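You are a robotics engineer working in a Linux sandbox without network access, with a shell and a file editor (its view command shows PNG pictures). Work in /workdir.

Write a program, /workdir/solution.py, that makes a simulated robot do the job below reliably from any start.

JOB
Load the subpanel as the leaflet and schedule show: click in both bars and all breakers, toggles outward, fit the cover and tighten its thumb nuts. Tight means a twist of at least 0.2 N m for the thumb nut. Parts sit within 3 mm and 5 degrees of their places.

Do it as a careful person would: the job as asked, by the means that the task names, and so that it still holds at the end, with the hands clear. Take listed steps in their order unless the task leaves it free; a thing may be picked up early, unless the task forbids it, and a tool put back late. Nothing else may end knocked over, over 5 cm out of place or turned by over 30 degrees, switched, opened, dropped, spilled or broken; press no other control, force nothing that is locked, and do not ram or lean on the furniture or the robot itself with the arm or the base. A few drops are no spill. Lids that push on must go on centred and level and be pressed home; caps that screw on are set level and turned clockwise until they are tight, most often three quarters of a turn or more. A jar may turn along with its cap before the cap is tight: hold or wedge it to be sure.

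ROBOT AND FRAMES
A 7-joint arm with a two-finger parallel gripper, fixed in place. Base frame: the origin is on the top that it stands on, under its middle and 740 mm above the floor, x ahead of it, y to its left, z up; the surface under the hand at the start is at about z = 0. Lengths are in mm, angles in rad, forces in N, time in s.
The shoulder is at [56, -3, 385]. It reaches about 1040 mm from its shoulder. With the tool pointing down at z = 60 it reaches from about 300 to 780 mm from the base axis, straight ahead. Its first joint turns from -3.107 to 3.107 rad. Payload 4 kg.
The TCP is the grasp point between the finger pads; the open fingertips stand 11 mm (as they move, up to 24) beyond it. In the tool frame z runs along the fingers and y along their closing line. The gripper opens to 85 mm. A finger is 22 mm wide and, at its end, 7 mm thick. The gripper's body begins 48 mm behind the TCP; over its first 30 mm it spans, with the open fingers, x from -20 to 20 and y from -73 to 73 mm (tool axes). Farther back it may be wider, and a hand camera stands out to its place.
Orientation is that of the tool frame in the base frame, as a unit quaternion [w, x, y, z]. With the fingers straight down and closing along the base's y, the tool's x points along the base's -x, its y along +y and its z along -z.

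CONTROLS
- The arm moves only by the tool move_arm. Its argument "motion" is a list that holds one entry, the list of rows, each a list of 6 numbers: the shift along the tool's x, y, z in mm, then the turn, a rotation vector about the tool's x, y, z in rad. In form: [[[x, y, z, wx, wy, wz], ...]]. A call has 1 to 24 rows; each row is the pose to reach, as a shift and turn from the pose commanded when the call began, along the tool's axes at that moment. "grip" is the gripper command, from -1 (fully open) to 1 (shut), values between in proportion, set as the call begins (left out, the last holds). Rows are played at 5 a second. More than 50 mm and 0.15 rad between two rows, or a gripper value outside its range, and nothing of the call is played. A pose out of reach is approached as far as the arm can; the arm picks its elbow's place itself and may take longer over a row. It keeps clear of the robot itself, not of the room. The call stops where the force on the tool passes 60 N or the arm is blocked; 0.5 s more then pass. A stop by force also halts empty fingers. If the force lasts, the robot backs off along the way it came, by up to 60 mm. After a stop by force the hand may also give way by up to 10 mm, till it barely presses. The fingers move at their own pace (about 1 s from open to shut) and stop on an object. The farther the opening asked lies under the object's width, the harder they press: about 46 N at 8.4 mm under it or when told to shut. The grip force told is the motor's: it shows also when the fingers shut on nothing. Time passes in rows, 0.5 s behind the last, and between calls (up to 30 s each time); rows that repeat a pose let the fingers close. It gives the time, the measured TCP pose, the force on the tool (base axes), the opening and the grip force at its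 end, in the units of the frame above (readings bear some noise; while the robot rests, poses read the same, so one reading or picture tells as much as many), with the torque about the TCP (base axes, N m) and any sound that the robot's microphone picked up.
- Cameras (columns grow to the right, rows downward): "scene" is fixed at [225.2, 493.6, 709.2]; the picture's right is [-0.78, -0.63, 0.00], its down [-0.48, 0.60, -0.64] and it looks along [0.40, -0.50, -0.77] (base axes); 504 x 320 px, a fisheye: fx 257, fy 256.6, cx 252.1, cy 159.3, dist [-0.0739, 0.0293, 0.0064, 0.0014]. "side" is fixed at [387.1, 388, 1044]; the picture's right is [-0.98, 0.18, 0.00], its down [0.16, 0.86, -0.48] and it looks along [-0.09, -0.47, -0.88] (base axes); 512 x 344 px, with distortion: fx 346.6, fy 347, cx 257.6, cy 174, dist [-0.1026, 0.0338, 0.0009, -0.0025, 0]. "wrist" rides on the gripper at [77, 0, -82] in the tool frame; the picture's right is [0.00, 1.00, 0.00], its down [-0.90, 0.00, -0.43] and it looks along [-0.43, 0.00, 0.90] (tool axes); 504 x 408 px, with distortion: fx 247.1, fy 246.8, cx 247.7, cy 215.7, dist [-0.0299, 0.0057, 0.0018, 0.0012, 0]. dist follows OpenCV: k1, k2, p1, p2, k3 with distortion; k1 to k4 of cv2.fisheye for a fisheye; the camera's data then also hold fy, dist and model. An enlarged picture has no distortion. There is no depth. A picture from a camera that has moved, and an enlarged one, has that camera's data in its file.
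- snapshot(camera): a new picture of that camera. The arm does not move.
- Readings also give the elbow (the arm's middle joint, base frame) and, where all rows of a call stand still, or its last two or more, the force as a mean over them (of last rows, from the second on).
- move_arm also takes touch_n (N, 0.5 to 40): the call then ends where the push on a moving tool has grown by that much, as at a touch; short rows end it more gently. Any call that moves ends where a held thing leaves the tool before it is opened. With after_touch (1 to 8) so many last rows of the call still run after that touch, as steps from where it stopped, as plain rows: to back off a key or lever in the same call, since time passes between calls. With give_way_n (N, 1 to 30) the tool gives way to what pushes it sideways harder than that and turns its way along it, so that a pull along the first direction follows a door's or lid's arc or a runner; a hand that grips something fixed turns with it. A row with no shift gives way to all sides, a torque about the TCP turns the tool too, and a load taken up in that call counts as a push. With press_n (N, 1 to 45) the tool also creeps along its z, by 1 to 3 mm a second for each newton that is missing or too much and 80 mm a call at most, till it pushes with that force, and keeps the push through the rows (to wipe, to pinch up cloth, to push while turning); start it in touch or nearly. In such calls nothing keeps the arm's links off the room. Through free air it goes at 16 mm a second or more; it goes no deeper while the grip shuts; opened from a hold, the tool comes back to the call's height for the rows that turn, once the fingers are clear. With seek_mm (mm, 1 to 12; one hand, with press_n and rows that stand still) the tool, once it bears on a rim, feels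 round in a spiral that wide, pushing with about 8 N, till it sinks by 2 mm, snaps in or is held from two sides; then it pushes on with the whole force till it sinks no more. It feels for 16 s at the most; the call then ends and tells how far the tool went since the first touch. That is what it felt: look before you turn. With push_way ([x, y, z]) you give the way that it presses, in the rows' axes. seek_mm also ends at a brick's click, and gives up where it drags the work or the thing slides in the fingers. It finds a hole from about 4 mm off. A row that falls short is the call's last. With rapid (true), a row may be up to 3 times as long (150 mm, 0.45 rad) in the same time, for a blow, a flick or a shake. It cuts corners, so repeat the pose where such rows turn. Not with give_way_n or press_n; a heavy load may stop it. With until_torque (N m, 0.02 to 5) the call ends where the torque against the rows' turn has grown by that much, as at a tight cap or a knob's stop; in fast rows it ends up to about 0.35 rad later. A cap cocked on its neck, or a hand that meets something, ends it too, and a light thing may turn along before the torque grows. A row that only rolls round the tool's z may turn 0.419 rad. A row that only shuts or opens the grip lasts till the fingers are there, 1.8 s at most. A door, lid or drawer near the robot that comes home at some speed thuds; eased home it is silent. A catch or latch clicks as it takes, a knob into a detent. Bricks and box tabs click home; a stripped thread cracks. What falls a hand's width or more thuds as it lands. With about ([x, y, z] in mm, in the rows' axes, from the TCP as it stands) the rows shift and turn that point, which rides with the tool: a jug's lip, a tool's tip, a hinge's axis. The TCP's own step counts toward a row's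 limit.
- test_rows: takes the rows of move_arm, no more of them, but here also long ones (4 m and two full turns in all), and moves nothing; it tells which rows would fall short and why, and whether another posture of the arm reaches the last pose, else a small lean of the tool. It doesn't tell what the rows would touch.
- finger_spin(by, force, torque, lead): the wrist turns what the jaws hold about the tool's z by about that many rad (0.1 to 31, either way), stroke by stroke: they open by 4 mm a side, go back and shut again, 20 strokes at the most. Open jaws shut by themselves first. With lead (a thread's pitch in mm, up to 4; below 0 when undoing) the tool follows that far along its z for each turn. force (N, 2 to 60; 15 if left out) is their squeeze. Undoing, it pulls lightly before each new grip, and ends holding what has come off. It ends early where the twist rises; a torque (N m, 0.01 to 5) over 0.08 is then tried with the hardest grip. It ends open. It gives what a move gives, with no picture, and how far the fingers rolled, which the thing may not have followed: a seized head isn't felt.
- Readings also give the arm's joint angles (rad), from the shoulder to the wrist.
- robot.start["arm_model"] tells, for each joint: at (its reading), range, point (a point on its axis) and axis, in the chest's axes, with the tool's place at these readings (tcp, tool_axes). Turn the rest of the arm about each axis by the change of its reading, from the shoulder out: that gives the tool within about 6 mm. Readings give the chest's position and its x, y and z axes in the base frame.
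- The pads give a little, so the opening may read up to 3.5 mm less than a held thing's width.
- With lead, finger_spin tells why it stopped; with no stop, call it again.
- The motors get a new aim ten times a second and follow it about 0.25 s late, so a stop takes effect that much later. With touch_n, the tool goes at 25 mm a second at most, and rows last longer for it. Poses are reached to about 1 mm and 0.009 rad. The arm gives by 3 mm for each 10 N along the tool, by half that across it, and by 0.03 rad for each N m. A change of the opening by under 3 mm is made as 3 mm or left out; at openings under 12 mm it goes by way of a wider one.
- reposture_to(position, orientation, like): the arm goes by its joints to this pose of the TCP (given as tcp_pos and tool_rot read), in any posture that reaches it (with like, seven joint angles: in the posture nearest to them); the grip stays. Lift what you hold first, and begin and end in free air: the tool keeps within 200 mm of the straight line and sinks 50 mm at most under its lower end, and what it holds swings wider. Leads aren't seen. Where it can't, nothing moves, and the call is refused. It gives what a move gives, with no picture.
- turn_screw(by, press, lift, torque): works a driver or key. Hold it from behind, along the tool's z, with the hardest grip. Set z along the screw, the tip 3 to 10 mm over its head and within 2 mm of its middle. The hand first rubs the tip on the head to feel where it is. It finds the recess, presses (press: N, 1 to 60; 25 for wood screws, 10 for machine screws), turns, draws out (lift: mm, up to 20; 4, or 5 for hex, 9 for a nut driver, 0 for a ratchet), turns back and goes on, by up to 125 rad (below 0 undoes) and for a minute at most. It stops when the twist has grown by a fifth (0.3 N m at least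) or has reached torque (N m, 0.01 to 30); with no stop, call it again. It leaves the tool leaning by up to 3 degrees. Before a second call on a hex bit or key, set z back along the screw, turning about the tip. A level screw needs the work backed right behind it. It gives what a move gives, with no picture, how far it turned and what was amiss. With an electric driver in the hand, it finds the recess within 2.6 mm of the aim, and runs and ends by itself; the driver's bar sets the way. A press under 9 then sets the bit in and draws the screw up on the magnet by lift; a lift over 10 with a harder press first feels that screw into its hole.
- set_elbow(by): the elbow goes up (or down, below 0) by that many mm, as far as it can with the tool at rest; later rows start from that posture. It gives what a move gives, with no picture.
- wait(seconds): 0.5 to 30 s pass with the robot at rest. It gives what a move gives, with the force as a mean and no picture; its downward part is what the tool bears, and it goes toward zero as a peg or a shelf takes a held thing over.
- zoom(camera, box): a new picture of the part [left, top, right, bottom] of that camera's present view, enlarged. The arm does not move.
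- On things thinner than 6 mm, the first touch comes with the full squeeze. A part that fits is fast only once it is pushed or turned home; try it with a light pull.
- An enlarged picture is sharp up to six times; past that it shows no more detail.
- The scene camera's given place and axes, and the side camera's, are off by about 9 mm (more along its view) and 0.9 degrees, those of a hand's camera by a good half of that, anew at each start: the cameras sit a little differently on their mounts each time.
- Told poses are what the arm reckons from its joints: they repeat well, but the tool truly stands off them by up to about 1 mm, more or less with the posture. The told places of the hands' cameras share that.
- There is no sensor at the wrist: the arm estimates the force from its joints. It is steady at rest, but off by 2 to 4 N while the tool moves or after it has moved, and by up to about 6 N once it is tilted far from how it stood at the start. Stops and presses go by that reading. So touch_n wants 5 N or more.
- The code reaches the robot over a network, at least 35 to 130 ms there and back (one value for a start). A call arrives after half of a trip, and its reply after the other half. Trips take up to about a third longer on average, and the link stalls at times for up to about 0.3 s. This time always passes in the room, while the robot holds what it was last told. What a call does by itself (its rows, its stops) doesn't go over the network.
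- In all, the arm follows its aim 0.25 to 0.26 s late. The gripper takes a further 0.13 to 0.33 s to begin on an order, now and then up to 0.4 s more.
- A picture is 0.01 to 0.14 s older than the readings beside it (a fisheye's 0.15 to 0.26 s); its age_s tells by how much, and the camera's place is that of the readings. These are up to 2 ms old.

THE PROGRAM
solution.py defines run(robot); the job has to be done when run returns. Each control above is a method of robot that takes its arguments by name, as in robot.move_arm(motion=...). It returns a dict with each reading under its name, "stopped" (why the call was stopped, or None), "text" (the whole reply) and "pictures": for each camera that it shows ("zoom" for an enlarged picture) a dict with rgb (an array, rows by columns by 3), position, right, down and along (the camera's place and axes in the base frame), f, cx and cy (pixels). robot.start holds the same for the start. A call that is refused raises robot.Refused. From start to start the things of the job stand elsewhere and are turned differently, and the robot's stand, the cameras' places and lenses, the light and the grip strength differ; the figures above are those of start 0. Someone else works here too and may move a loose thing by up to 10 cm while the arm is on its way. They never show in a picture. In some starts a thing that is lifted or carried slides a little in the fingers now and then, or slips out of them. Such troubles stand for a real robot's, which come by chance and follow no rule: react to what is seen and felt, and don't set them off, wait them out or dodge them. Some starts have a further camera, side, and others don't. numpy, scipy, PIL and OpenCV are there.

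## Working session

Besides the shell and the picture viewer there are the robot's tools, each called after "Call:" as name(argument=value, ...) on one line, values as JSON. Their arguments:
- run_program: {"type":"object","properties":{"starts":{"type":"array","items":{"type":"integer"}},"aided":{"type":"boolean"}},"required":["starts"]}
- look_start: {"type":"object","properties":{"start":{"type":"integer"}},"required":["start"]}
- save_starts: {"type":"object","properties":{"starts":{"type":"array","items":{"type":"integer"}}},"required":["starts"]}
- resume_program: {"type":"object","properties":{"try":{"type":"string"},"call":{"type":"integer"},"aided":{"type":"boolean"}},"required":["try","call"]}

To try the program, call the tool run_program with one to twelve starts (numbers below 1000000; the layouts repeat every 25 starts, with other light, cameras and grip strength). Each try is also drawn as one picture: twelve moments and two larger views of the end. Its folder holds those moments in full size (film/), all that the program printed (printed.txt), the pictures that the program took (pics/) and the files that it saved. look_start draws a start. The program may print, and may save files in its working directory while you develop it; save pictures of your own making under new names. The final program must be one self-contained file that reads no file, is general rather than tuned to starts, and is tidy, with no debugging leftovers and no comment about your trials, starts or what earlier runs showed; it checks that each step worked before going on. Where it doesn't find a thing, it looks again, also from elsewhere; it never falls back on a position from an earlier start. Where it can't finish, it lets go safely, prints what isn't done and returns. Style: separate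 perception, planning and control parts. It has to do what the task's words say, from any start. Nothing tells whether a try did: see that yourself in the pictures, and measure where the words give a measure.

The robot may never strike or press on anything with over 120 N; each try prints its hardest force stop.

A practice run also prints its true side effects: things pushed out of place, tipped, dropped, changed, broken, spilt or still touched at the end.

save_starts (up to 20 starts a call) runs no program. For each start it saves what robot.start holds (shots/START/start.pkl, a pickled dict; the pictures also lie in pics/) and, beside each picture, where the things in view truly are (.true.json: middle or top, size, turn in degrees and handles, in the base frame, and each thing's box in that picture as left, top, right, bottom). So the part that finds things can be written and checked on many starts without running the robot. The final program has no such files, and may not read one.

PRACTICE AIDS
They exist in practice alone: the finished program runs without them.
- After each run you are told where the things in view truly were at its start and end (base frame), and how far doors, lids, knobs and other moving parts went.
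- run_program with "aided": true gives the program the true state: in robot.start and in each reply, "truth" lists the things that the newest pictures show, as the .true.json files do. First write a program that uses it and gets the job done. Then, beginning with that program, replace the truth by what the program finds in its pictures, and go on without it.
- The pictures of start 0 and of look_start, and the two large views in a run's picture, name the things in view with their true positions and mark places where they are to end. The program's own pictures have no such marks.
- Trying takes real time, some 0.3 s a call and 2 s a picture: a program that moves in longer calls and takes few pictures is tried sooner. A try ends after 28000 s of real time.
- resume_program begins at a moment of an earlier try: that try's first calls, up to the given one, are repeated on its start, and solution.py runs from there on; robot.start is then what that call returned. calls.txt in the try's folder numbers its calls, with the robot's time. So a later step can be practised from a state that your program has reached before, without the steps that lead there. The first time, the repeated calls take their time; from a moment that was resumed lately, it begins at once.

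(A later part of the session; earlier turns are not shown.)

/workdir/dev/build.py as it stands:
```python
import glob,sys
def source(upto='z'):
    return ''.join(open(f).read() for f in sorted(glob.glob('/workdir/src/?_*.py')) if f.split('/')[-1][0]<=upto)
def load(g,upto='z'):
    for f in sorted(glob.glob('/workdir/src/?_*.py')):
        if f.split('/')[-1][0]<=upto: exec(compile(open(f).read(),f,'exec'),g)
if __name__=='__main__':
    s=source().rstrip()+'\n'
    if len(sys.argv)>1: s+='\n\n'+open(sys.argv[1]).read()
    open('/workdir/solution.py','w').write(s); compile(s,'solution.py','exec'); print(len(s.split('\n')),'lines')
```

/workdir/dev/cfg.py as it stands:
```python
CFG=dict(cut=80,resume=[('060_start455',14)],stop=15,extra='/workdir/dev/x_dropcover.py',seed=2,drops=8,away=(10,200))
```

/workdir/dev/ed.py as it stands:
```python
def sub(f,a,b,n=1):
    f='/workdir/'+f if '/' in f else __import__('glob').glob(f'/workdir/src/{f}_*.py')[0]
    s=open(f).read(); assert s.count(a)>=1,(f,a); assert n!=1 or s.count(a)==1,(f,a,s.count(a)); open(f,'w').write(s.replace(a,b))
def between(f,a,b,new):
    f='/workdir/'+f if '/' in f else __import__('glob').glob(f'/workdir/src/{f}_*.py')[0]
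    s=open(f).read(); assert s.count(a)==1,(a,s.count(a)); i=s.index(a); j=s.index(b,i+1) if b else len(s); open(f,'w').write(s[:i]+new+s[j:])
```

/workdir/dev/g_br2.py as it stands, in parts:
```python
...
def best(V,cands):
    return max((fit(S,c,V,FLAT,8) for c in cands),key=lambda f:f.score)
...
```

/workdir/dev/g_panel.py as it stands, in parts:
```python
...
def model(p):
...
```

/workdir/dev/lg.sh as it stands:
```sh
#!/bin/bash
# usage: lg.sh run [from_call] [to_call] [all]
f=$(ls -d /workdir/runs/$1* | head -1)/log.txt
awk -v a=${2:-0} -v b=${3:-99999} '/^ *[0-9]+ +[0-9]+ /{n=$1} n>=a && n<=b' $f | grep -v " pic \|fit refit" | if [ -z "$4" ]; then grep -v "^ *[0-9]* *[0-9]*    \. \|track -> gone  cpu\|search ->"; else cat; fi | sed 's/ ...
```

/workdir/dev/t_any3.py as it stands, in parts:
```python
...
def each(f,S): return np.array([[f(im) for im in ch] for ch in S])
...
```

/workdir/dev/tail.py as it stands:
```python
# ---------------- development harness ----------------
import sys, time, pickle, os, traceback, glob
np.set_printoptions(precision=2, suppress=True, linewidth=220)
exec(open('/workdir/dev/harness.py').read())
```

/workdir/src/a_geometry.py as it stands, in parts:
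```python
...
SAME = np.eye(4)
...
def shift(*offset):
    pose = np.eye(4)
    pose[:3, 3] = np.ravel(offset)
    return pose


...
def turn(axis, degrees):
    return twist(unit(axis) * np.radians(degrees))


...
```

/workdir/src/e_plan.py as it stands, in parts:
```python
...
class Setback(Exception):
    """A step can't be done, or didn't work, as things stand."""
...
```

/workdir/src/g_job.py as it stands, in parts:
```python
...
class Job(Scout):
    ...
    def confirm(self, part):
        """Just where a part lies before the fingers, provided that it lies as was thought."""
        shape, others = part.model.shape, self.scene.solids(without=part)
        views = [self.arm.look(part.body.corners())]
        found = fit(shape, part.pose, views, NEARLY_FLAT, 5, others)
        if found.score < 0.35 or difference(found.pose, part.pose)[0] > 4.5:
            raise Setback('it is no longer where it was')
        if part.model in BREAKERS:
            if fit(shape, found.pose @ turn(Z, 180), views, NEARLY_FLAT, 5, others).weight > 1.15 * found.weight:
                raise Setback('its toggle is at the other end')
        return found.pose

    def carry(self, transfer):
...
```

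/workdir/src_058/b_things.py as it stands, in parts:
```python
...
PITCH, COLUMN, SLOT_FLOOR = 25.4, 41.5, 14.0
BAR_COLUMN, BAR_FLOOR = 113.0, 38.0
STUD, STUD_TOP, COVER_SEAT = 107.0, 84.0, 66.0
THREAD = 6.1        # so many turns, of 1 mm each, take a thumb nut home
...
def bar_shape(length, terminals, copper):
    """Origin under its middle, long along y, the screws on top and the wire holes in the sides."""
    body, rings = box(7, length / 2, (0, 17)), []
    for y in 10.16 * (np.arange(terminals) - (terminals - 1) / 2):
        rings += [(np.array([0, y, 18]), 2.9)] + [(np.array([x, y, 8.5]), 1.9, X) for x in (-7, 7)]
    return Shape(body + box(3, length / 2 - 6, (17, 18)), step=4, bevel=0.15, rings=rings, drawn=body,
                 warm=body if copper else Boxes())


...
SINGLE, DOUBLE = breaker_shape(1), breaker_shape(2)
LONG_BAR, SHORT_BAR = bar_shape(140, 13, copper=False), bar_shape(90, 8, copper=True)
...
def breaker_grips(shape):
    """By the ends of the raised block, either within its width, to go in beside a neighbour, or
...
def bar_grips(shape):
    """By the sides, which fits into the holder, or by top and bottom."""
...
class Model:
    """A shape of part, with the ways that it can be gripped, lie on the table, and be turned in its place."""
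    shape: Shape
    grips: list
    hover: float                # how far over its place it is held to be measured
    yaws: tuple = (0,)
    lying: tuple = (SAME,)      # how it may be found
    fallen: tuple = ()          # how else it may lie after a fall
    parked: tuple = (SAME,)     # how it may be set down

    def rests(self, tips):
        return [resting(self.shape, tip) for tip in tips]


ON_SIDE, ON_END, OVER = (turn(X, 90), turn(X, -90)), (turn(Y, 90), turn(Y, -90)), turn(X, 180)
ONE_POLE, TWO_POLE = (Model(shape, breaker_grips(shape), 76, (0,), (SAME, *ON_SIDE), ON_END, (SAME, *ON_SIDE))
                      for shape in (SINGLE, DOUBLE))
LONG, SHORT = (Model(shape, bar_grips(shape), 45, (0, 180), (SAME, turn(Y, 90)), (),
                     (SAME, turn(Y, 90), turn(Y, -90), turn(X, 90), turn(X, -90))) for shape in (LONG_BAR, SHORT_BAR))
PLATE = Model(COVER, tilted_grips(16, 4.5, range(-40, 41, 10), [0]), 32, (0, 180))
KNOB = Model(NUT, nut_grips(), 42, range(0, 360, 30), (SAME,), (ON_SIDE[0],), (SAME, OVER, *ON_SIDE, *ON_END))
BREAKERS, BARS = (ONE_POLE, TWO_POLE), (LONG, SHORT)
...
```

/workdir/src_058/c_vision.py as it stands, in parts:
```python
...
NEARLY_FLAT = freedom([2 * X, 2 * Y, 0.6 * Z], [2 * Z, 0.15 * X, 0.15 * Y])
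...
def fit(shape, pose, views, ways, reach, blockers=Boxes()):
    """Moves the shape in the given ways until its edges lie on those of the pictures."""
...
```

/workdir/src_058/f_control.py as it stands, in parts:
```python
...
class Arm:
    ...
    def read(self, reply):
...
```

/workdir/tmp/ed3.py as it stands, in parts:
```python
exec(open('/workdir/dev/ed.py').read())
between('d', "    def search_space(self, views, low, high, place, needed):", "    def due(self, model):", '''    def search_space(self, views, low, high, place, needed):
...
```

```bash
cd /workdir && sed -n 420,608p src/g_job.py
```

```text
        arm.slide(shift(self.part.model.hover * Z) @ seat)
        if arm.touch(shift(9 * Z) @ seat, 10, 5.0):
            arm.slide(shift(self.part.model.hover * Z) @ seat)
            raise Setback('something is in its way')
        for snaps in self.lower(target, 7, 3, panel):
            if self.press_home(snaps):
                return

    def press_home(self, snaps):
        """Presses ever harder until a snap is heard beyond so many; tells whether one was."""
        for force in (32, 45):
            if self.arm.snaps == snaps:
                self.arm.press(force)
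        return self.arm.snaps > snaps

    def press_again(self, part, snaps):
        """Does the same for a part that sits in its place and is not in hand."""
        grips = [grip for grip in part.model.grips if grip.firm]
        costs = grip_costs(part.pose, grips, self.scene.solids(without=part), True)[0]
        seat = part.pose
        try:
            self.take(part, [grips[k] for k in np.argsort(costs)], in_panel=True)
            return self.press_home(snaps)
        finally:
            part.pose = seat
            if self.part:
                self.let_go(in_panel=True)

    def reseat(self):
        """Presses the fitted parts home again, the nearest first, while one is known to have come loose."""
        arm, here = self.arm, self.arm.tool[:3, 3]
        for part in sorted(self.scene.fitted[:-1], key=lambda each: np.linalg.norm(each.middle - here)):
            if arm.pops:
                with suppress(Setback):
                    arm.pops -= self.press_again(part, arm.snaps)
        arm.pops = 0

    def seat_cover(self, target):
        for _ in self.lower(target, 22, 2, target):
            return self.arm.press(12)

    def start_nut(self, target):
        """Sets a nut over the stud's tip, down to where the thread begins."""
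        next(self.lower(target, 19, 10, target))
        self.nut = shift((self.arm.tool @ inverse(self.arm.held.pose))[:3, 3] * (X + Y) + target[2, 3] * Z)
        self.turns = 0.0

    def screw_down(self, place):
        """Tightens the nut that was just set on. If that fails, looks for it, and sets it on anew if it is gone."""
        for _ in range(4):
            part = self.scene.fitted[-1]
            try:
                return self.tighten(part)
            except Setback as setback:
                print(f'{place.kind.name}, {place.where}: {setback}; trying again')
            self.go_to_see(part.body.corners(), 260, without=part)
            guess = shift(max(THREAD - self.turns, 0) * Z) @ self.nut
            found = fit(NUT, guess, [self.arm.look(part.body.corners(), 40)], FLAT, 20)
            if found.score > LIKELY:
                self.nut = shift((found.pose - guess)[:3, 3]) @ self.nut
            else:
                self.scene.fitted.pop()
                self.fill(place)
        raise Setback('the nut cannot be tightened')

    def tighten(self, part):
        """Turns the nut down its thread, stroke by stroke, until it is tight."""
        arm = self.arm
        grip, length = plan_strokes(self.nut, self.scene.solids(without=part))
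        self.go(self.nut @ grip.pose @ shift(-APPROACH * Z))
        try:
            while self.turns < THREAD + 6:
                rise = shift(max(THREAD - self.turns, 0) * Z)
                arm.settle(rise @ self.nut @ grip.pose, 0.9)
                arm.set_fingers(0)
                if arm.opening < grip.width - 4:
                    raise Setback('the jaws missed it')
                self.nut = centred(self.nut, grip, arm.tool)
                if self.twist(rise @ self.nut, grip, length, self.turns > THREAD + 0.3):
                    return
                self.nut, self.turns = centred(self.nut, grip, arm.tool), self.turns + length / 360
                arm.set_fingers(grip.opening())
                arm.play(stroke(rise @ self.nut, grip, length, 0))
            raise Setback('it does not get tight')
        finally:
            arm.set_fingers(grip.opening())
            arm.back_off()

    def twist(self, nut, grip, length, overdue):
        """One clockwise stroke, in single steps wherever the nut resists; tells whether it is tight.
        A tight nut stays behind, and its corners force the jaws apart: that takes about 0.5 N m."""
        arm, angle = self.arm, 0.0
        while angle < length - 8 and (overdue or arm.play(stroke(nut, grip, angle, length), until_torque=0.3)):
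            angle = max(angle, (10 - bearing((inverse(nut) @ arm.tool @ inverse(grip.pose))[:3, 0])) % 360 - 10)
            narrowest = arm.opening
            for tool in stroke(nut, grip, angle, min(angle + 60, length)):
                arm.play([tool, tool])
                narrowest = min(narrowest, arm.opening)
                if arm.opening > narrowest + 1.1:
                    return True
            angle += 60
        return False

    def recover(self):
        """Gets the hand free after a setback: a part in it is set aside, one that fell is looked for."""
        for attempt in range(4):
            if self.arm.held:
                with suppress(Setback):
                    self.set_aside(attempt)
        if self.arm.held:
            raise Setback('the hand cannot get rid of a part')
        if self.part:
            with suppress(Setback):
                self.look_for_fallen()

    def set_aside(self, attempt):
        """Lays the part in hand flat on the table; at later attempts unmeasured, and at last just as it is held."""
        arm, part = self.arm, self.part
        if attempt:
            arm.touch(shift(40 * Z) @ arm.aim, 20, 5.0)
        if attempt < 2:
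            return self.set_down((self.hover if attempt else self.carry)(Transfer(self.scene, part, None))[0])
        self.go_to_first(drop_offs(self.scene, part, arm.held))
        arm.touch(shift(-50 * Z) @ arm.aim)
        part.pose, part.score = arm.tool @ inverse(arm.held.pose), 0.0      # it may topple: any sighting is better
        self.let_go()

    def look_for_fallen(self):
        def count():
            return sum(part.model is model and part.score > 0.4 for part in self.scene.loose)

        model, spot = self.part.model, self.arm.tool[:3, 3] * (X + Y)
        self.scene.loose.remove(self.part)
        self.astray.append((spot, FAINTLY))
        self.part, before = None, count()
        self.arm.set_fingers(self.arm.opening + 20)
        self.go_to_see(spot + 60 * CUBE * (X + Y) + 10 * Z, 330)
        self.arm.set_fingers(FULL_OPENING)
        self.update([self.arm.look()], spot, 250)
        if count() > before:
            self.astray.pop()
            if PANEL_HULL.at(self.scene.panel).distance(spot[None]).min() == 0:
                self.astray.append((spot, PLAINLY))

    def retrieve(self, place, snaps):
        """Finds the parts that have come to lie on or against something, and lays them flat on the table.
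        Tells whether one has fallen right into this place instead, and has snapped home there."""
        while self.astray:
            (spot, needed), middle = self.astray[-1], self.scene.panel[:3, 3]
            part = self.rummage(place, spot, needed)
            if not part and 30 < np.linalg.norm((spot - middle)[:2]) < 300:
                part = self.rummage(place, middle, needed)
            if part and part.lodged:
                self.astray[-1] = (part.middle, PLAINLY)
                seats = [seat for seat in place.seats(self.scene.panel) if max(difference(part.pose, seat)) < 4.5]
                if seats and part.model in BARS + BREAKERS and self.press_again(part, snaps):
                    self.scene.count_fitted(part, seats[0])
                    self.astray = []
                    return True
                transfer = self.pick_up(part, None)
            self.astray.pop()
            if self.arm.held:
                self.set_down(self.carry(transfer)[0])
        return False

    def stand_clear(self):
        """Lowers onto whatever is below anything that is still in hand, and takes the hand up and away."""
        arm = self.arm
        if arm.held:
            with suppress(Setback):
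                arm.touch(shift(-arm.tool[2, 3] * Z) @ arm.tool)
                self.let_go()
        try:
            self.go(overlook(np.clip(bearing(arm.tool[:3, 3] - SHOULDER), -90, 90)))
        except Setback:
            arm.touch(shift(max(200 - arm.tool[2, 3], 0) * Z) @ arm.tool, 15, 5.0)


def run(robot):
    job, todo = Job(Arm(robot)), list(PLACES)
    try:
        job.survey()
        while todo:
            job.complete(todo[0])
            todo.pop(0)
    except Setback as setback:
        print(f'Stopped: {setback}. Not done:', '; '.join(f'{place.kind.name} ({place.where})' for place in todo))
    with suppress(Setback):
        job.stand_clear()
```

```bash
cd /workdir && sed -n 1,170p src/g_job.py; cat tmp/alias.py
```

```text
# ======================================================================================
# Control: looking round
# ======================================================================================

class Scout:
    """Takes the hand clear of everything from pose to pose, and the camera to what must be seen."""
    TALL = STAND + box(2000, 2000, (0, 325))        # nothing on the worktop is higher
    BEHIND = box(670, (180, 540), (0, 320))         # where the boards stand, in the panel's frame
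    LOOKS = [(380, 0, -2.2), (220, 0, -2.2), (300, 36, None), (220, 0, -0.7),       # distance, slant, wrist's roll
             (220, 0, 0.7), (300, -36, None), (220, 0, 2.2), (380, 0, 2.2)]

    def __init__(self, arm):
        self.arm, self.scene, self.part = arm, None, None       # `part` is the one in hand
        self.unseen = Boxes()                                   # room to keep out of for now
        self.failed = []                                        # poses of the tool at which a grip did not work

    def obstacles(self):
        known = self.scene and self.scene.panel is not None
        return self.scene.solids(without=self.part) + self.unseen if known else self.TALL

    def body(self):
        """The hand and what it holds, in the tool frame."""
        body = hand(int(round(self.arm.opening)))
        return body + self.part.model.shape.body.at(inverse(self.arm.held.pose)) if self.arm.held else body

    def go_to_first(self, goals, obstacles=None, wedged=True):
        """Takes the hand to the first of these poses that it can get to, and tells which that is.
        If it can get to none because it is wedged in, it first works its way out."""
        obstacles = self.obstacles() if obstacles is None else obstacles
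        for k, goal in enumerate(goals[:10]):
            if route := plan_route(self.arm.tool, goal, self.body(), obstacles):
                self.arm.follow(route)
                return k
        if wedged and len(goals) and (route := way_out(self.arm.tool, self.body(), obstacles)):
            self.arm.follow(route)
            return self.go_to_first(goals, obstacles, wedged=False)
        raise Setback('the hand cannot get there')

    def go(self, goal, obstacles=None):
        self.go_to_first([goal], obstacles)

    def ready_fingers(self, opening):
        """Opens or narrows the empty fingers; higher up, if here they would brush something."""
        swept = solid(*(fingers(int(each)) for each in np.linspace(self.arm.opening, opening, 4)[1:]))
        tools = np.array([shift(rise * Z) @ self.arm.aim for rise in range(0, 80, 10)])
        clear = swept.gaps(tools, self.obstacles()) > 5
        if not clear[0]:
            self.go_to_first(tools[clear])
        self.arm.set_fingers(opening)

    def go_to_see(self, points, distance, sides=FROM_ABOVE, without=None):
        self.go_to_first(lookouts(points, sides, distance, self.arm.tool, int(round(self.arm.opening)),
                                  self.obstacles(), self.scene.solids(without=without)))

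    def survey(self):
        """Finds the panel, the boards and the parts."""
        arm, views = self.arm, []
        arm.slide(shift(max(0, 395 - arm.tool[2, 3]) * Z) @ arm.tool @ twist(arm.joints[6] / 3 * Z), 45)
        for distance in (480, 580):
            for swing in np.linspace(-105, 93, 7)[::-1 if arm.tool[1, 3] > 0 else 1]:
                self.go(overlook(swing, distance), self.TALL)
                views.append(arm.look())
            self.scene = Scene(table_shade(views))
            if any(self.measure_panel(guess) for guess in self.scene.panel_guesses(views)):
                break
        else:
            raise Setback('the panel is not to be seen')
        for view in views:
            view.remount(arm.mount)
        self.find_boards(views)
        views += self.tour()
        self.scene.find_boards(views)
        self.scene.search(views, *self.scene.region(), MODELS)

    def find_boards(self, views):
        """Finds the leaflet and the schedule in these pictures, or else in more, taken from their front."""
        panel = self.scene.panel
        self.scene.find_boards(views)
        self.unseen = self.BEHIND.at(panel)
        for x in (-350, 0, 350):
            if len(self.scene.boards) < 2:
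                with suppress(Setback):
                    self.go_to_see(apply(panel, [x, 300, 120] + 80 * CUBE), 450, facing(-panel[:3, 1]))
                    views.append(self.arm.look())
                    self.scene.find_boards(views)
        self.unseen = Boxes()

    def measure_panel(self, guess):
        """Tells whether the panel is near the guess. If so, looks at it from near and far and with the hand
        turned every way, which also tells how the camera sits on its mount."""
        arm, sightings = self.arm, []

        def look(pose, distance, obstacles, sides=FROM_ABOVE, roll=None):
            corners = PANEL_HULL.at(pose).corners()
            self.go_to_first(lookouts(corners, sides, distance, arm.tool, int(FULL_OPENING), obstacles, roll=roll),
                             obstacles)
            view = arm.look(corners, 12 if sightings else 80)
            found = sight_panel(pose, view, 20 if sightings else 80)
            if found.score > 0.45:
                sightings.append((view, inverse(view.pose) @ found.pose))
                arm.mount, pose = calibrate(sightings)
            return pose

        with suppress(Setback):
            guess = look(guess, 470, self.TALL)
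        if not sightings:
            return False
        low = STAND + box(2000, 2000, (0, 90)) + self.BEHIND.at(guess)
        for distance, slant, roll in self.LOOKS:
            with suppress(Setback):
                guess = look(guess, distance, low, sides_near(slanted(slant, guess[:3, 0])), roll)
        self.scene.panel = guess
        return True

    def tour(self, sides=FROM_ABOVE):
        """Pictures that between them show the whole worktop from above."""
        unseen, views = self.scene.ground(), []
        blockers = self.scene.fixtures() + PANEL_HULL.at(self.scene.panel)
        for _ in range(18):
            apart = np.linalg.norm(unseen[:, None] - unseen, axis=2)
            gain = (apart < 170).sum(1) / (np.linalg.norm(unseen - self.arm.tool[:3, 3], axis=1) + 100)
            if not len(unseen):
                break
            apart = apart[gain.argmax()]
            done = apart < 90
            with suppress(Setback):
                self.go_to_see(unseen[apart < 170], 340, sides)
                views.append(self.arm.look())
                done |= covered(views[-1], unseen, blockers)
            unseen = unseen[~done]
        return views

    def inspect(self, part, sides):
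        """Looks closely at a part and round it; returns what lies there now, if anything."""
        corners, middle = part.body.corners(), part.middle
        self.go_to_see(corners, 380 if part.model is PLATE else 260, sides, without=part)
        views = [self.arm.look(), self.arm.look(corners, 25)]
        now = self.update(views, middle)
        for side in (1, -1):
            if now in self.scene.loose and not now.certain and now.model in BARS + BREAKERS:
                with suppress(Setback):
                    self.go_to_see(now.body.corners(), 240, facing(side * now.pose[:3, 2]), without=now)
                    views.append(self.arm.look(now.body.corners()))
                    self.scene.track(views[1:])
        return now if now in self.scene.loose else None

    def update(self, views, spot, reach=130):
        self.scene.track(views)
        self.scene.search(views, spot - reach, spot + reach, MODELS[1:], thorough=True)
        near = [part for part in self.scene.loose if np.linalg.norm((part.middle - spot)[:2]) < 30]
        return max(near, key=lambda part: part.score, default=None)

    def doubt_neighbours(self, part):
        """Looks from two more sides at whatever seems to lie by a part, and forgets what that doesn't bear out."""
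        scene = self.scene
        for other in [each for each in scene.loose if np.linalg.norm(each.middle - part.middle) < 150]:
            if other is not part and other.score < SURE:
                views, corners = [], other.body.corners()
                for way in (scene.panel[:3, 0], -scene.panel[:3, 0]):
                    self.go_to_see(corners, 300, sides_near(slanted(25, way)), without=other)
                    views.append(self.arm.look(corners, 25))
                if judge(other.model, other.pose, views, scene.solids(without=other), scene.table).score < LIKELY:
                    scene.loose.remove(other)

    def rummage(self, place, spot, needed):
        """Looks from five sides for a part that lies on or against something near a spot; returns it, if any."""
        scene, views, reach = self.scene, [], max(150, 1.3 * place.kind.model.shape.radius)
        space = spot * (X + Y) + 40 * Z + CUBE * [reach, reach, 40]
import sys,re,os; sys.path.insert(0,'/workdir/dev'); from d import *
rows=[]
for folder in sorted(glob.glob('/workdir/runs/05[48]_start*')+glob.glob('/workdir/runs/060_start*')):
    run=os.path.basename(folder); step=-1
    for l in open(folder+'/log.txt'):
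        m=re.search(r'fill ===== (\d+)',l)
        if m: step=int(m.group(1))
        if step>1: break
        kind='hand' if 'in_hand' in l else 'conf' if 'fit confirm' in l else None
        if not kind: continue
        n=int(l.split()[0])
        try: v=RV(run,n)
        except FileNotFoundError: continue
        model=BARS[step]; shape=model.shape; sc=v.scene
        if kind=='hand':
            if not v.d['held']: continue
            pose=v.tool@inverse(v.d['held'][0]); closing=v.tool[:3,1]; level=pose[:3,1]; up=np.cross(level,closing)
            ways=freedom([2*level,2*up,.5*closing],[2.5*closing,.4*up,.4*level]); reach=4
            mine=[p for p in sc.loose if p.model is model and np.allclose(p.pose,v.part.pose)][0]
        else:
            c=[p for p in sc.loose if p.model is model]
            if not c: continue
            mine=min(c,key=lambda p:np.linalg.norm(p.middle-v.tool[:3,3])); pose=mine.pose; ways=NEARLY_FLAT; reach=5
        B=sc.solids(without=mine); f=fit(shape,pose,[v],ways,reach,B)
        al=[fit(shape,f.pose@shift(10.16*k*Y),[v],ways,reach,B) for k in (-3,-2,-1,1,2,3)]
        rows.append((kind,run,n,step,f.score,f.weight,max(a.weight for a in al),max(a.score for a in al),[round(a.weight) for a in al]))
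pickle.dump(rows,open('tmp/alias.pkl','wb'))
for kind in ('conf','hand'):
    R=[r for r in rows if r[0]==kind]; print(kind,len(R), np.percentile([r[6]/max(r[5],1) for r in R],[10,50,75,90]))
    for r in sorted(R,key=lambda r:-r[6]/max(r[5],1))[:22]: print('  ',r[1],r[2],r[3],f's={r[4]:.2f} w={r[5]:.0f} -> s={r[7]:.2f} w={r[6]:.0f}',r[8])
```

```bash
cd /workdir && sed -n 150,330p src/d_search.py
```

```text
        return [each.pose for each in sorted(found, key=lambda each: -each.score)]


def space_marks(shape, rest):
    """What a slanting shape shows from above: points on its edges and then on its faces, and the ways
    that the edges face."""
    def thinned(points, share):
        return np.unique(np.rint(points[:, :2] / (share * shape.radius)), axis=0, return_index=True)[1]

    eye, tangents = shape.middle + 5000 * rest[2, :3], shape.tangents @ rest[:3, :3].T
    seen = shape.outline & (abs(tangents[:, 2]) < 0.75)
    seen &= ~shape.body.grown(-0.15).hide(shape.sharp + 0.5 * rest[2, :3], eye)
    edges = apply(rest, shape.points[seen])
    faces = np.vstack([shape.body.faces(share)[0] for share in (0.25, 0.5, 0.75)])
    faces = apply(rest, faces[~shape.body.hide(faces, eye)])
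    faces = faces[np.linalg.norm((faces[:, None] - edges)[..., :2], axis=2).min(1) > 5]
    some = thinned(edges, 0.16)
    return np.vstack([edges[some], faces[thinned(faces, 0.2)]]), np.arctan2(tangents[:, 0], -tangents[:, 1])[seen][some]


def shown_share(view, shape, pose, blockers):
    return view.shows(apply(pose, shape.points[::len(shape.points) // 30 + 1]) + 0.5 * Z, blockers).mean()


def covered(view, points, blockers):
    """Tells round which points on the table a picture shows enough to find a part there."""
    framed = np.all([view.shows(points + 30 * heading(angle), Boxes()) for angle in range(0, 360, 90)], axis=0)
    return framed & view.shows(points, blockers) & (unit(view.eye - points)[:, 2] > 0.72)


def best_views(views, shape, pose, blockers, count=3):
    """The pictures that show most of a thing, and most sharply."""
    worth = np.array([shown_share(view, shape, pose, blockers) ** 2 / view.grain(pose[:3, 3]) for view in views])
    return [views[i] for i in np.argsort(-worth)[:count] if worth[i] > 0.15 * worth.max()]


def face_shades(boxes, share, solids, views, steepest=-0.5):
    """The shades that pictures show on the faces of some boxes; `steepest` leaves out upright faces."""
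    points, normals = boxes.faces(share)
    shades = [np.zeros((0, 3))]
    for view in views:
        facing = points[((unit(view.eye - points) * normals).sum(1) > 0.35) & (normals[:, 2] > steepest)]
        shades.append(shade(view.colours(facing[view.shows(facing, solids)])))
    return np.vstack(shades)


def breaker_misfits(model, pose, views, blockers, table):
    """How badly the colours of body and toggle suit each kind of breaker of this width."""
    boxes = model.shape.body.at(pose)
    body = face_shades(boxes[:2], 0.6, boxes + blockers, views, steepest=0.5)
    toggle = np.vstack([face_shades(boxes[2:3], share, boxes + blockers, views) for share in (0.45, 0.7)])
    toggle = toggle[np.argsort(toggle[:, 0])[:len(toggle) // 2]]        # the lighter half may be its numerals
    misfits = {}
    for kind in (kind for kind in KINDS if kind.model is model):
        misfits[kind] = abs(np.median(body[:, 0]) - table[0] - kind.lightness) if len(body) else 0.5
        if len(body) and len(toggle):
            seen, due = np.array([np.median(toggle, 0) - np.median(body, 0), kind.toggle]) * [0.4, 1, 2]
            misfits[kind] += np.linalg.norm(seen - due * np.clip(seen @ due / (due @ due), 0.6, 1.6))
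        else:
            misfits[kind] += 0.25
    return misfits


def screw_evidence(shape, pose, views, blockers):
    """Above 0 where the pictures show screws on the bar's top or a plain bottom, below 0 for the opposite."""
    along = np.arange(5 - shape.high[1], shape.high[1] - 5, 0.5).reshape(-1, 20)
    evidence = 0.0
    for view, (height, sign) in itertools.product(views, ((17.6, 1), (-0.2, -1))):
        points = apply(pose, along[..., None] * Y + height * Z)
        slant = sign * unit(view.eye - points[:, 10]) @ pose[:3, 2]
        usable = (slant > 0.3) & (view.grain(points[0, 0]) < 2.2 * slant)
        usable &= view.shows(points[:, 0], blockers) & view.shows(points[:, -1], blockers)
        if usable.sum() >= 3:
            profile = shade(view.colours(points[usable])).mean(0)
            ripple = np.linalg.norm(np.fft.rfft(profile, axis=0)[1:4]) / 10
            evidence += sign * np.clip(np.log(ripple / 0.025), -1, 1)
    return evidence


@dataclass(eq=False)
class Part:
    model: Model
    pose: np.ndarray
    score: float = 0.0
    misfits: dict = field(default_factory=dict)     # how badly it suits each kind
    grain: float = np.inf                           # mm per pixel in the sharpest picture of it
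    screws: float = 0.0                             # how clearly a bar's screws were seen

    @property
    def kind(self):
        return min(self.misfits, key=self.misfits.get)

    @property
    def sharp(self):
        return self.grain < (1.5 if self.model is PLATE else 1.0)

    @property
    def certain(self):
        """Whether it was seen so well that no other kind comes near, nor is a bar's top in doubt."""
        best, second, *_ = *sorted(self.misfits.values()), np.inf
        return self.score > SURE and second > best + 0.15 and (self.model not in BARS or self.screws > 0.8)

    @property
    def lodged(self):
        """Whether it lies on or against something, and not flat on the table."""
        return abs(self.pose[2, :3]).max() < 0.999 or self.body.corners()[:, 2].min() > 3.5

    @property
    def middle(self):
        return apply(self.pose, self.model.shape.middle)

    @property
    def body(self):
        return self.model.shape.body.at(self.pose)

    @property
    def hull(self):
        """The body, with the cover counted as one block."""
        return box(145, 125, (0, 18)).at(self.pose) if self.model is PLATE else self.body


def leading(guesses):
    """The guesses that are promising and not far behind a rival at the same spot."""
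    middles, scores = np.array([guess.middle[:2] for guess in guesses]), np.array([guess.score for guess in guesses])
    return [guess for guess, middle in zip(guesses, middles)
            if guess.score > max(0.3, scores[np.linalg.norm(middles - middle, axis=1) < 25].max() - 0.12)]


def judge(model, guess, views, blockers, table):
    """Fits a part near the guess. But for its toggle, a breaker has the same outline either way round."""
    views = best_views(views, model.shape, guess, blockers)
    yaws = (0, 180) if model in BREAKERS else (0,)
    return max((score_part(model, guess @ turn(Z, yaw), views, blockers, table) for yaw in yaws),
               key=lambda part: part.score)


def score_part(model, guess, views, blockers, table):
    """The part that fits near the guess, scored by its edges and its colours."""
    shape = model.shape
    found = fit(shape, guess, views, FLAT, 5, blockers)
    if model is KNOB:       # only the edge of its collar tells which way up a nut lies
        other = fit(shape, found.pose @ about(shape.middle, OVER), views, FLAT, 5, blockers)
        found = other if other.weight > 1.1 * found.weight + 20 else found
    part = Part(model, found.pose, misfits={kind: 0.0 for kind in KINDS if kind.model is model})
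    shades = face_shades(part.body[:2] if model in BREAKERS else part.body, 0.7, part.body + blockers, views)
    if found.score > 0.2 and len(shades):
        tint = [0, 1, model is KNOB] if len(shape.warm) else [0, -1, 0]     # brass that glares turns yellow
        tinted = (shades - table) @ tint > 0.08
        part.score = found.score * min(1, found.seen / 0.2) * min(1, tinted.mean() / 0.7)
        part.grain = min(view.grain(part.middle) for view in views)
    if part.score and model in BREAKERS:
        part.misfits = breaker_misfits(model, part.pose, views, blockers, table)
        part.score -= 0.25 * min(part.misfits[part.kind], 0.8)
    if part.score and model in BARS:
        part.screws = screw_evidence(shape, part.pose, views, blockers)
        if part.screws < 0:
            part.pose, part.screws = part.pose @ about(8.5 * Z, turn(Y, 180)), -part.screws
    return part


class Scene:
    """What is known of the worktop: the panel, the boards behind it, and the parts."""
    FAMILIES = ((PLATE,), BREAKERS, (LONG,), (SHORT,), (KNOB,))

    def __init__(self, table):
        self.table = table
        self.panel, self.boards = None, {}
        self.loose, self.fitted = [], []
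        self.vanished = []      # parts that were no longer where they had been seen

    def fixtures(self):
        return solid(STAND, FENCE.at(self.panel), *(shape.body.at(pose) for shape, pose in self.boards.items()))

    def solids(self, without=None):
        """Everything that is known to be there; `without` is a part, or a model for all of its parts."""
        parts = [part.body for part in self.loose + self.fitted if without not in (part, part.model)]
        return solid(self.fixtures(), *parts, PANEL.body.at(self.panel))

    def assembly(self):
        """The shape of the panel with the bars and the breakers that are in it."""
        parts = solid(*(part.body for part in self.fitted if part.model in BARS + BREAKERS)).at(inverse(self.panel))
```

```bash
cd /workdir && cp -r src src_062 && cat > tmp/e1.py <<'EOF'
exec(open('/workdir/dev/ed.py').read())
sub('b', "BAR_COLUMN, BAR_FLOOR = 113.0, 38.0\n", "BAR_COLUMN, BAR_FLOOR, SCREW_PITCH = 113.0, 38.0, 10.16\n")
sub('b', "for y in 10.16 * (np.arange(terminals)", "for y in SCREW_PITCH * (np.arange(terminals)")
sub('b', "    parked: tuple = (SAME,)     # how it may be set down\n",
         "    parked: tuple = (SAME,)     # how it may be set down\n"
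         "    lookalikes: tuple = ()      # moves after which it looks much the same\n")
sub('b', """ONE_POLE, TWO_POLE = (Model(shape, breaker_grips(shape), 76, (0,), (SAME, *ON_SIDE), ON_END, (SAME, *ON_SIDE))
                      for shape in (SINGLE, DOUBLE))
LONG, SHORT = (Model(shape, bar_grips(shape), 45, (0, 180), (SAME, turn(Y, 90)), (),
                     (SAME, turn(Y, 90), turn(Y, -90), turn(X, 90), turn(X, -90))) for shape in (LONG_BAR, SHORT_BAR))
""", """ONE_POLE, TWO_POLE = (Model(shape, breaker_grips(shape), 76, (0,), (SAME, *ON_SIDE), ON_END, (SAME, *ON_SIDE),
                            (turn(Z, 180),)) for shape in (SINGLE, DOUBLE))
LONG, SHORT = (Model(shape, bar_grips(shape), 45, (0, 180), (SAME, turn(Y, 90)), (), (SAME, *ON_END, *ON_SIDE),
                     [shift(k * SCREW_PITCH * Y) for k in (-3, -2, -1, 1, 2, 3)]) for shape in (LONG_BAR, SHORT_BAR))
""")
sub('g', """        if part.model in BREAKERS:
            if fit(shape, found.pose @ turn(Z, 180), views, NEARLY_FLAT, 5, others).weight > 1.15 * found.weight:
                raise Setback('its toggle is at the other end')
        return found.pose
""", """        rivals = [fit(shape, found.pose @ move, views, NEARLY_FLAT, 5, others) for move in part.model.lookalikes]
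        if (best := max([found, *rivals], key=lambda each: each.weight)).weight > 1.15 * found.weight:
            part.pose = best.pose
            raise Setback('it does not lie as was thought')
        return found.pose
""")
EOF
python tmp/e1.py && awk 'length>120{print FILENAME": "FNR}' src/*.py; diff -r src_062 src; grep -n "def fit_in_hand" -A40 src/c_vision.py
```

```text
diff -r src_062/b_things.py src/b_things.py
85c85
< BAR_COLUMN, BAR_FLOOR = 113.0, 38.0
---
> BAR_COLUMN, BAR_FLOOR, SCREW_PITCH = 113.0, 38.0, 10.16
126c126
<     for y in 10.16 * (np.arange(terminals) - (terminals - 1) / 2):
---
>     for y in SCREW_PITCH * (np.arange(terminals) - (terminals - 1) / 2):
255a256
>     lookalikes: tuple = ()      # moves after which it looks much the same
262,265c263,266
< ONE_POLE, TWO_POLE = (Model(shape, breaker_grips(shape), 76, (0,), (SAME, *ON_SIDE), ON_END, (SAME, *ON_SIDE))
<                       for shape in (SINGLE, DOUBLE))
< LONG, SHORT = (Model(shape, bar_grips(shape), 45, (0, 180), (SAME, turn(Y, 90)), (),
<                      (SAME, turn(Y, 90), turn(Y, -90), turn(X, 90), turn(X, -90))) for shape in (LONG_BAR, SHORT_BAR))
---
> ONE_POLE, TWO_POLE = (Model(shape, breaker_grips(shape), 76, (0,), (SAME, *ON_SIDE), ON_END, (SAME, *ON_SIDE),
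>                             (turn(Z, 180),)) for shape in (SINGLE, DOUBLE))
> LONG, SHORT = (Model(shape, bar_grips(shape), 45, (0, 180), (SAME, turn(Y, 90)), (), (SAME, *ON_END, *ON_SIDE),
>                      [shift(k * SCREW_PITCH * Y) for k in (-3, -2, -1, 1, 2, 3)]) for shape in (LONG_BAR, SHORT_BAR))
diff -r src_062/g_job.py src/g_job.py
315,317c315,318
<         if part.model in BREAKERS:
<             if fit(shape, found.pose @ turn(Z, 180), views, NEARLY_FLAT, 5, others).weight > 1.15 * found.weight:
<                 raise Setback('its toggle is at the other end')
---
>         rivals = [fit(shape, found.pose @ move, views, NEARLY_FLAT, 5, others) for move in part.model.lookalikes]
>         if (best := max([found, *rivals], key=lambda each: each.weight)).weight > 1.15 * found.weight:
>             part.pose = best.pose
>             raise Setback('it does not lie as was thought')
205:def fit_in_hand(shape, grip, was_up, view, blockers):
206-    """Where a part lies between the pads, and whether it has slid there. Unless it has, its slant and
207-    its height along `was_up` (in its own frame) are known from the table that it was taken off."""
208-    pose, closing = view.tool @ inverse(grip.pose), view.tool[:3, 1]
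209-    up = pose[:3, :3] @ was_up
210-    level = np.cross(closing, up)
211-    unmoved = fit(shape, pose, [view], freedom([2 * level, 0.6 * up, 0.5 * closing],
212-                                               [0.15 * closing, 0.3 * up, 0.15 * level]), 4, blockers)
213-    ways = freedom([2 * level, 2 * up, 0.5 * closing], [2.5 * closing, 0.4 * up, 0.4 * level])
214-    pinch = apply(view.tool, (fingertip(grip.width) - 7) * Z)
215-    guesses = [shift(-drop * unit(Z - closing * closing[2])) @ about(pinch, turn(closing, angle)) @ pose
216-               for drop in range(0, 36, 5) for angle in np.r_[-45:46:7.5]]
217-    fits = [fit(shape, guess, [view], ways, 4, blockers) for guess in guesses
218-            if shape.body.at(guess).distance(pinch[None]).min() < 9]
219-    moved = max(fits, key=lambda each: each.weight, default=unmoved)
220-    distance, angle = difference(moved.pose @ shift(shape.middle), unmoved.pose @ shift(shape.middle))
221-    slid = moved.weight > (1.35 if distance > 3 or angle > 7 else 2.2) * unmoved.weight + 20
222-    return moved if slid else unmoved, slid
223-
224-
225-def sight_panel(guess, view, reach):
226-    """The panel as one picture shows it, within `reach` of the guess and either way round. Its slots
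227-    repeat, so the fit begins at many places, and the best of these go on."""
228-    steps, fits = np.arange(-reach, reach + 1, 20), []
229-    starts = [guess @ shift(x, y, 0) for x, y in itertools.product(steps, steps)]
230-    for ways, window, keep in ((FLAT, 12, 5), (ANY_WAY, 6, 4), (ANY_WAY, 4, 1)):
231-        fits = sorted((fit(PANEL, start, [view], ways, window) for start in starts), key=lambda each: -each.weight)
232-        starts = [shift(depth * unit(view.eye - guess[:3, 3])) @ each.pose @ turn(Z, yaw)
233-                  for each in fits[:keep] for depth in (-12, 0, 12) for yaw in (0, 180)]
234-    return fits[0]
235-
236-
237-def calibrate(sightings):
238-    """How the camera sits on its mount, and where the panel stands, from pictures of the panel, each with
239-    its pose in the camera's frame. At each the arm may have been a little off its readings."""
240-    def motion(values, usual_shift, usual_turn):
241-        return shift(usual_shift * values[:3]) @ twist(np.radians(usual_turn) * values[3:])
242-
243-    def poses(unknowns):
244-        return motion(unknowns[:6], 6, 0.7), first @ motion(np.r_[unknowns[6:8], 0, 0, 0, unknowns[8]], 50, 20)
245-
```

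```bash
cd /workdir && python - <<'EOF'
import pickle,numpy as np
rows=pickle.load(open('tmp/alias.pkl','rb'))
for kind in ('conf','hand'):
    R=[r for r in rows if r[0]==kind]; print(kind,len(R))
    for r in sorted(R,key=lambda r:-r[6]/max(r[5],1))[:14]: print('  ',r[1],r[2],r[3],f's={r[4]:.2f} w={r[5]:.0f} -> s={r[7]:.2f} w={r[6]:.0f}',r[8])
EOF
grep -n "fill =====" runs/060_start461/log.txt | cut -c1-100
```

```text
conf 134
   058_start442 80 0 s=0.46 w=85 -> s=0.60 w=198 [198, 174, 132, 75, 46, 17]
   060_start452 126 0 s=0.64 w=422 -> s=0.73 w=541 [436, 541, 466, 383, 357, 313]
   060_start452 281 0 s=0.49 w=278 -> s=0.51 w=285 [118, 140, 197, 285, 241, 251]
   060_start454 79 0 s=0.79 w=507 -> s=0.77 w=507 [63, 91, 112, 507, 293, 238]
   060_start463 134 1 s=0.91 w=761 -> s=0.81 w=757 [466, 579, 700, 757, 641, 546]
   060_start452 245 0 s=0.51 w=303 -> s=0.53 w=299 [151, 174, 221, 299, 294, 259]
   060_start452 379 1 s=0.91 w=787 -> s=0.82 w=764 [551, 641, 764, 718, 592, 493]
   060_start458 92 0 s=0.85 w=512 -> s=0.90 w=486 [434, 431, 484, 486, 467, 391]
   060_start454 113 0 s=0.49 w=265 -> s=0.48 w=251 [152, 183, 214, 251, 214, 207]
   060_start452 108 0 s=0.52 w=316 -> s=0.53 w=297 [170, 197, 233, 297, 288, 269]
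   060_start456 87 0 s=0.75 w=410 -> s=0.75 w=383 [282, 317, 383, 364, 325, 303]
   058_start441 122 0 s=0.69 w=639 -> s=0.69 w=597 [526, 564, 597, 512, 477, 427]
   060_start461 87 0 s=0.82 w=595 -> s=0.82 w=545 [366, 423, 480, 545, 521, 481]
   060_start457 95 0 s=0.73 w=456 -> s=0.71 w=417 [347, 363, 417, 398, 363, 331]
hand 204
   054_start437 150 1 s=0.28 w=-8 -> s=0.46 w=106 [26, 106, 87, -16, -35, -45]
   058_start442 95 0 s=0.35 w=-38 -> s=0.52 w=50 [50, 32, 5, -64, -95, -126]
   058_start442 93 0 s=0.30 w=-52 -> s=0.52 w=50 [50, 26, -8, -58, -84, -118]
   058_start442 89 0 s=0.34 w=-41 -> s=0.53 w=50 [50, 28, -5, -63, -100, -125]
   058_start442 91 0 s=0.34 w=-46 -> s=0.51 w=39 [39, 19, -12, -87, -92, -135]
   054_start437 148 1 s=0.29 w=3 -> s=0.45 w=109 [49, 109, 75, -8, -35, -42]
   060_start452 202 0 s=0.32 w=12 -> s=0.44 w=123 [63, 123, 80, 19, -20, -45]
   054_start437 197 1 s=0.32 w=25 -> s=0.50 w=127 [39, 108, 127, 20, -15, -90]
   054_start437 195 1 s=0.36 w=31 -> s=0.51 w=113 [37, 76, 113, 5, -28, -73]
   060_start452 200 0 s=0.36 w=45 -> s=0.45 w=136 [74, 136, 90, 30, -9, -21]
   060_start452 206 0 s=0.36 w=24 -> s=0.55 w=51 [46, 36, 51, -18, -42, -109]
   060_start452 117 0 s=0.50 w=143 -> s=0.60 w=226 [164, 226, 182, 134, 110, 92]
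   054_start437 171 1 s=0.44 w=108 -> s=0.59 w=167 [50, 52, 167, 65, 58, 56]
   060_start452 211 0 s=0.66 w=207 -> s=0.67 w=310 [94, 72, 145, 264, 268, 310]
118:  75    197 fill ===== 0 neutral bar left holder
188: 124    326 fill ===== 1 ground bar right holder
345: 228    525 fill ===== 2 dryer breaker left column, place 1
384: 253    572 fill ===== 3 15 A breaker left column, place 2
447: 294    656 fill ===== 4 ground fault breaker left column, place 3
512: 337    737 fill ===== 5 15 A breaker left column, place 4
579: 382    819 fill ===== 6 15 A breaker left column, place 5
664: 437    916 fill ===== 7 ground fault breaker left column, place 6
766: 498   1037 fill ===== 8 20 A breaker right column, place 1
830: 540   1114 fill ===== 9 arc fault breaker right column, place 2
895: 583   1197 fill ===== 10 20 A breaker right column, place 3
1084: 703   1419 fill ===== 11 range breaker right column, place 4
1181: 765   1522 fill ===== 12 arc fault breaker right column, place 5
1220: 790   1564 fill ===== 13 20 A breaker right column, place 6
1288: 836   1648 fill ===== 14 cover on the studs
```

```bash
cd /workdir && W=170 dev/lg.sh 060_start461 583 703 | cut -c1-170 | head -130
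```

```text
 583 1197 fill ===== 10 20 A breaker right column, place 3
 583 1197 inspect <20 A brea [449 240 12] +y s=0.63 g=0.4 mis=0.13/1.53>
 587 1203 inspect -> <20 A brea [449 241 12] +y s=0.76 g=0.3 mis=0.08/1.34> cpu=5.8
 587 1203 pick_up <20 A brea [449 241 12] +y s=0.76 g=0.3 mis=0.08/1.34>
 590 1212 fit confirm s=0.67 seen=0.40 [-0.2 -0.2 -0.5 0. -0.4 0. ]
 590 1212 fit confirm s=0.53 seen=0.39 [ 0. 0.1 -0. -0. -0.1 0. ]
 596 1220 pick_up -> w=42 tilt=15 cpu=1.0
 599 1227 in_hand s=0.55 seen=0.25 w=217 [-0.1 -0.2 -0.2 0. -0.1 0. ] 
 599 1227 carry -> place=False tilt=75 cpu=1.1
 599 1227 set_down 
 601 1232 let_go snaps=10 pops=0
 603 1234 pick_up <20 A brea [449 187 34] +z s=0.76 g=0.3 mis=0.08/1.34>
 608 1247 fit confirm s=0.66 seen=0.49 [ 0.3 -0.8 -0.7 -0. 0. -0.3]
 608 1247 fit confirm s=0.56 seen=0.50 [ 0. 0.1 -0.2 -0. -0. -0. ]
 613 1254 pick_up -> w=42 tilt=0 cpu=1.1
 615 1258 in_hand s=0.49 seen=0.40 w=238 [ 0.1 2.1 -0.5 0. 0. -0.1] 
 615 1258 carry -> place=True tilt=0 cpu=1.7
 615 1258 install 
 615 1258 fit install s=0.60 seen=0.20 [ 0.5 0.2 0.4 -0. -0. -0. ]
 621 1267 in_hand s=0.51 seen=0.20 w=147 [ 0.3 3. 0.4 -0. 0. -0.1] 
 624 1278 in_hand s=0.52 seen=0.19 w=145 [ 0. 2.3 -0.1 0. 0. 0.2] 
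 628 1282 in_hand s=0.59 seen=0.21 w=196 [ 0.4 1.9 -3.7 -3.7 0.3 -0.1] SLID
 631 1286 SETBACK it does not go in
 631 1286 PRINT 20 A breaker, right column, place 3: it does not go in; trying again
 631 1286 recover 
 635 1296 in_hand s=0.59 seen=0.39 w=297 [ 0.4 -2.5 -5.1 -0.3 0.1 0.2] SLID
 637 1299 in_hand s=0.57 seen=0.40 w=298 [ 0.4 -2.5 -4.9 -0.4 0.1 0.2] SLID
 639 1301 in_hand s=0.58 seen=0.40 w=300 [ 0. -0.1 -0.1 0. 0. 0. ] 
 639 1301 carry -> place=False tilt=0 cpu=4.4
 639 1301 set_down 
 641 1307 let_go snaps=10 pops=0
 643 1309 inspect <20 A brea [448 46 34] +z s=0.76 g=0.3 mis=0.08/1.34>
 646 1311 inspect -> <20 A brea [448 45 34] +z s=0.69 g=0.3 mis=0.11/1.45> cpu=5.0
 646 1311 pick_up <20 A brea [448 45 34] +z s=0.69 g=0.3 mis=0.11/1.45>
 648 1319 fit confirm s=0.69 seen=0.49 [ 0.9 1.3 -0.1 -0. -0. 0. ]
 648 1319 fit confirm s=0.57 seen=0.51 [-0. 0.1 -0. 0. 0. 0.1]
 653 1326 pick_up -> w=42 tilt=0 cpu=0.9
 657 1334 in_hand s=0.56 seen=0.42 w=309 [ 0.6 3.3 -4.3 5.2 -0.1 -0. ] SLID
 659 1336 in_hand s=0.53 seen=0.42 w=306 [ 0.3 3.6 -0.1 0. 0. -0. ] 
 659 1336 carry -> place=True tilt=0 cpu=2.7
 659 1336 install 
 659 1336 fit install s=0.63 seen=0.18 [ 0.3 0.5 0.5 0. -0.1 0. ]
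 665 1345 in_hand s=0.65 seen=0.20 w=217 [-0.1 -4.6 -5.6 -1.3 0.2 -0.1] SLID
 668 1349 SETBACK it does not go in
 668 1349 PRINT 20 A breaker, right column, place 3: it does not go in; trying again
 668 1349 recover 
 670 1354 in_hand s=0.68 seen=0.39 w=379 [ 0.3 -5.8 -5.5 -5.7 -0.2 0.2] SLID
 672 1357 in_hand s=0.65 seen=0.39 w=383 [ 0.2 -6. -5.7 -5.7 -0.1 0.1] SLID
 674 1360 in_hand s=0.67 seen=0.39 w=387 [ 0.1 0. 0.1 -0. -0. 0.1] 
 674 1360 carry -> place=False tilt=6 cpu=5.2
 674 1360 set_down 
 676 1365 let_go snaps=10 pops=0
 678 1368 inspect <20 A brea [462 3 34] +z s=0.69 g=0.3 mis=0.11/1.45>
 683 1377 inspect -> <20 A brea [462 4 34] +z s=0.50 g=0.3 mis=0.35/1.90> cpu=5.1
 683 1377 pick_up <20 A brea [462 4 34] +z s=0.50 g=0.3 mis=0.35/1.90>
 687 1392 fit confirm s=0.67 seen=0.49 [ 0.4 -0.3 0. -0.1 0. 0.3]
 687 1392 fit confirm s=0.55 seen=0.51 [ 0. 0.1 0.1 0.1 -0. -0. ]
 692 1399 pick_up -> w=42 tilt=0 cpu=0.9
 695 1406 in_hand s=0.53 seen=0.37 w=184 [ 0.6 -0. 0. -0. -0. -0.1] 
 695 1406 carry -> place=True tilt=0 cpu=1.6
 695 1406 install 
 695 1406 fit install s=0.62 seen=0.20 [ 0.2 0.5 0.1 0. -0. -0.3]
 700 1416 let_go snaps=11 pops=0
 703 1419 fill ===== 11 range breaker right column, place 4
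 703 1419 inspect <range bre [637 102 25] +y s=0.57 g=1.6 mis=0.28/0.96>
```

```bash
cd /workdir && echo "CFG=dict(cut=80)" > dev/cfg.py && python dev/build.py dev/tail.py && python -c "import ast;ast.parse(open('solution.py').read())" && df -h /workdir | tail -1 && du -sh runs | tail -1
```

```text
2466 lines
/dev/vda        252G  6.3G   75G   8% /
4.5G	runs
```

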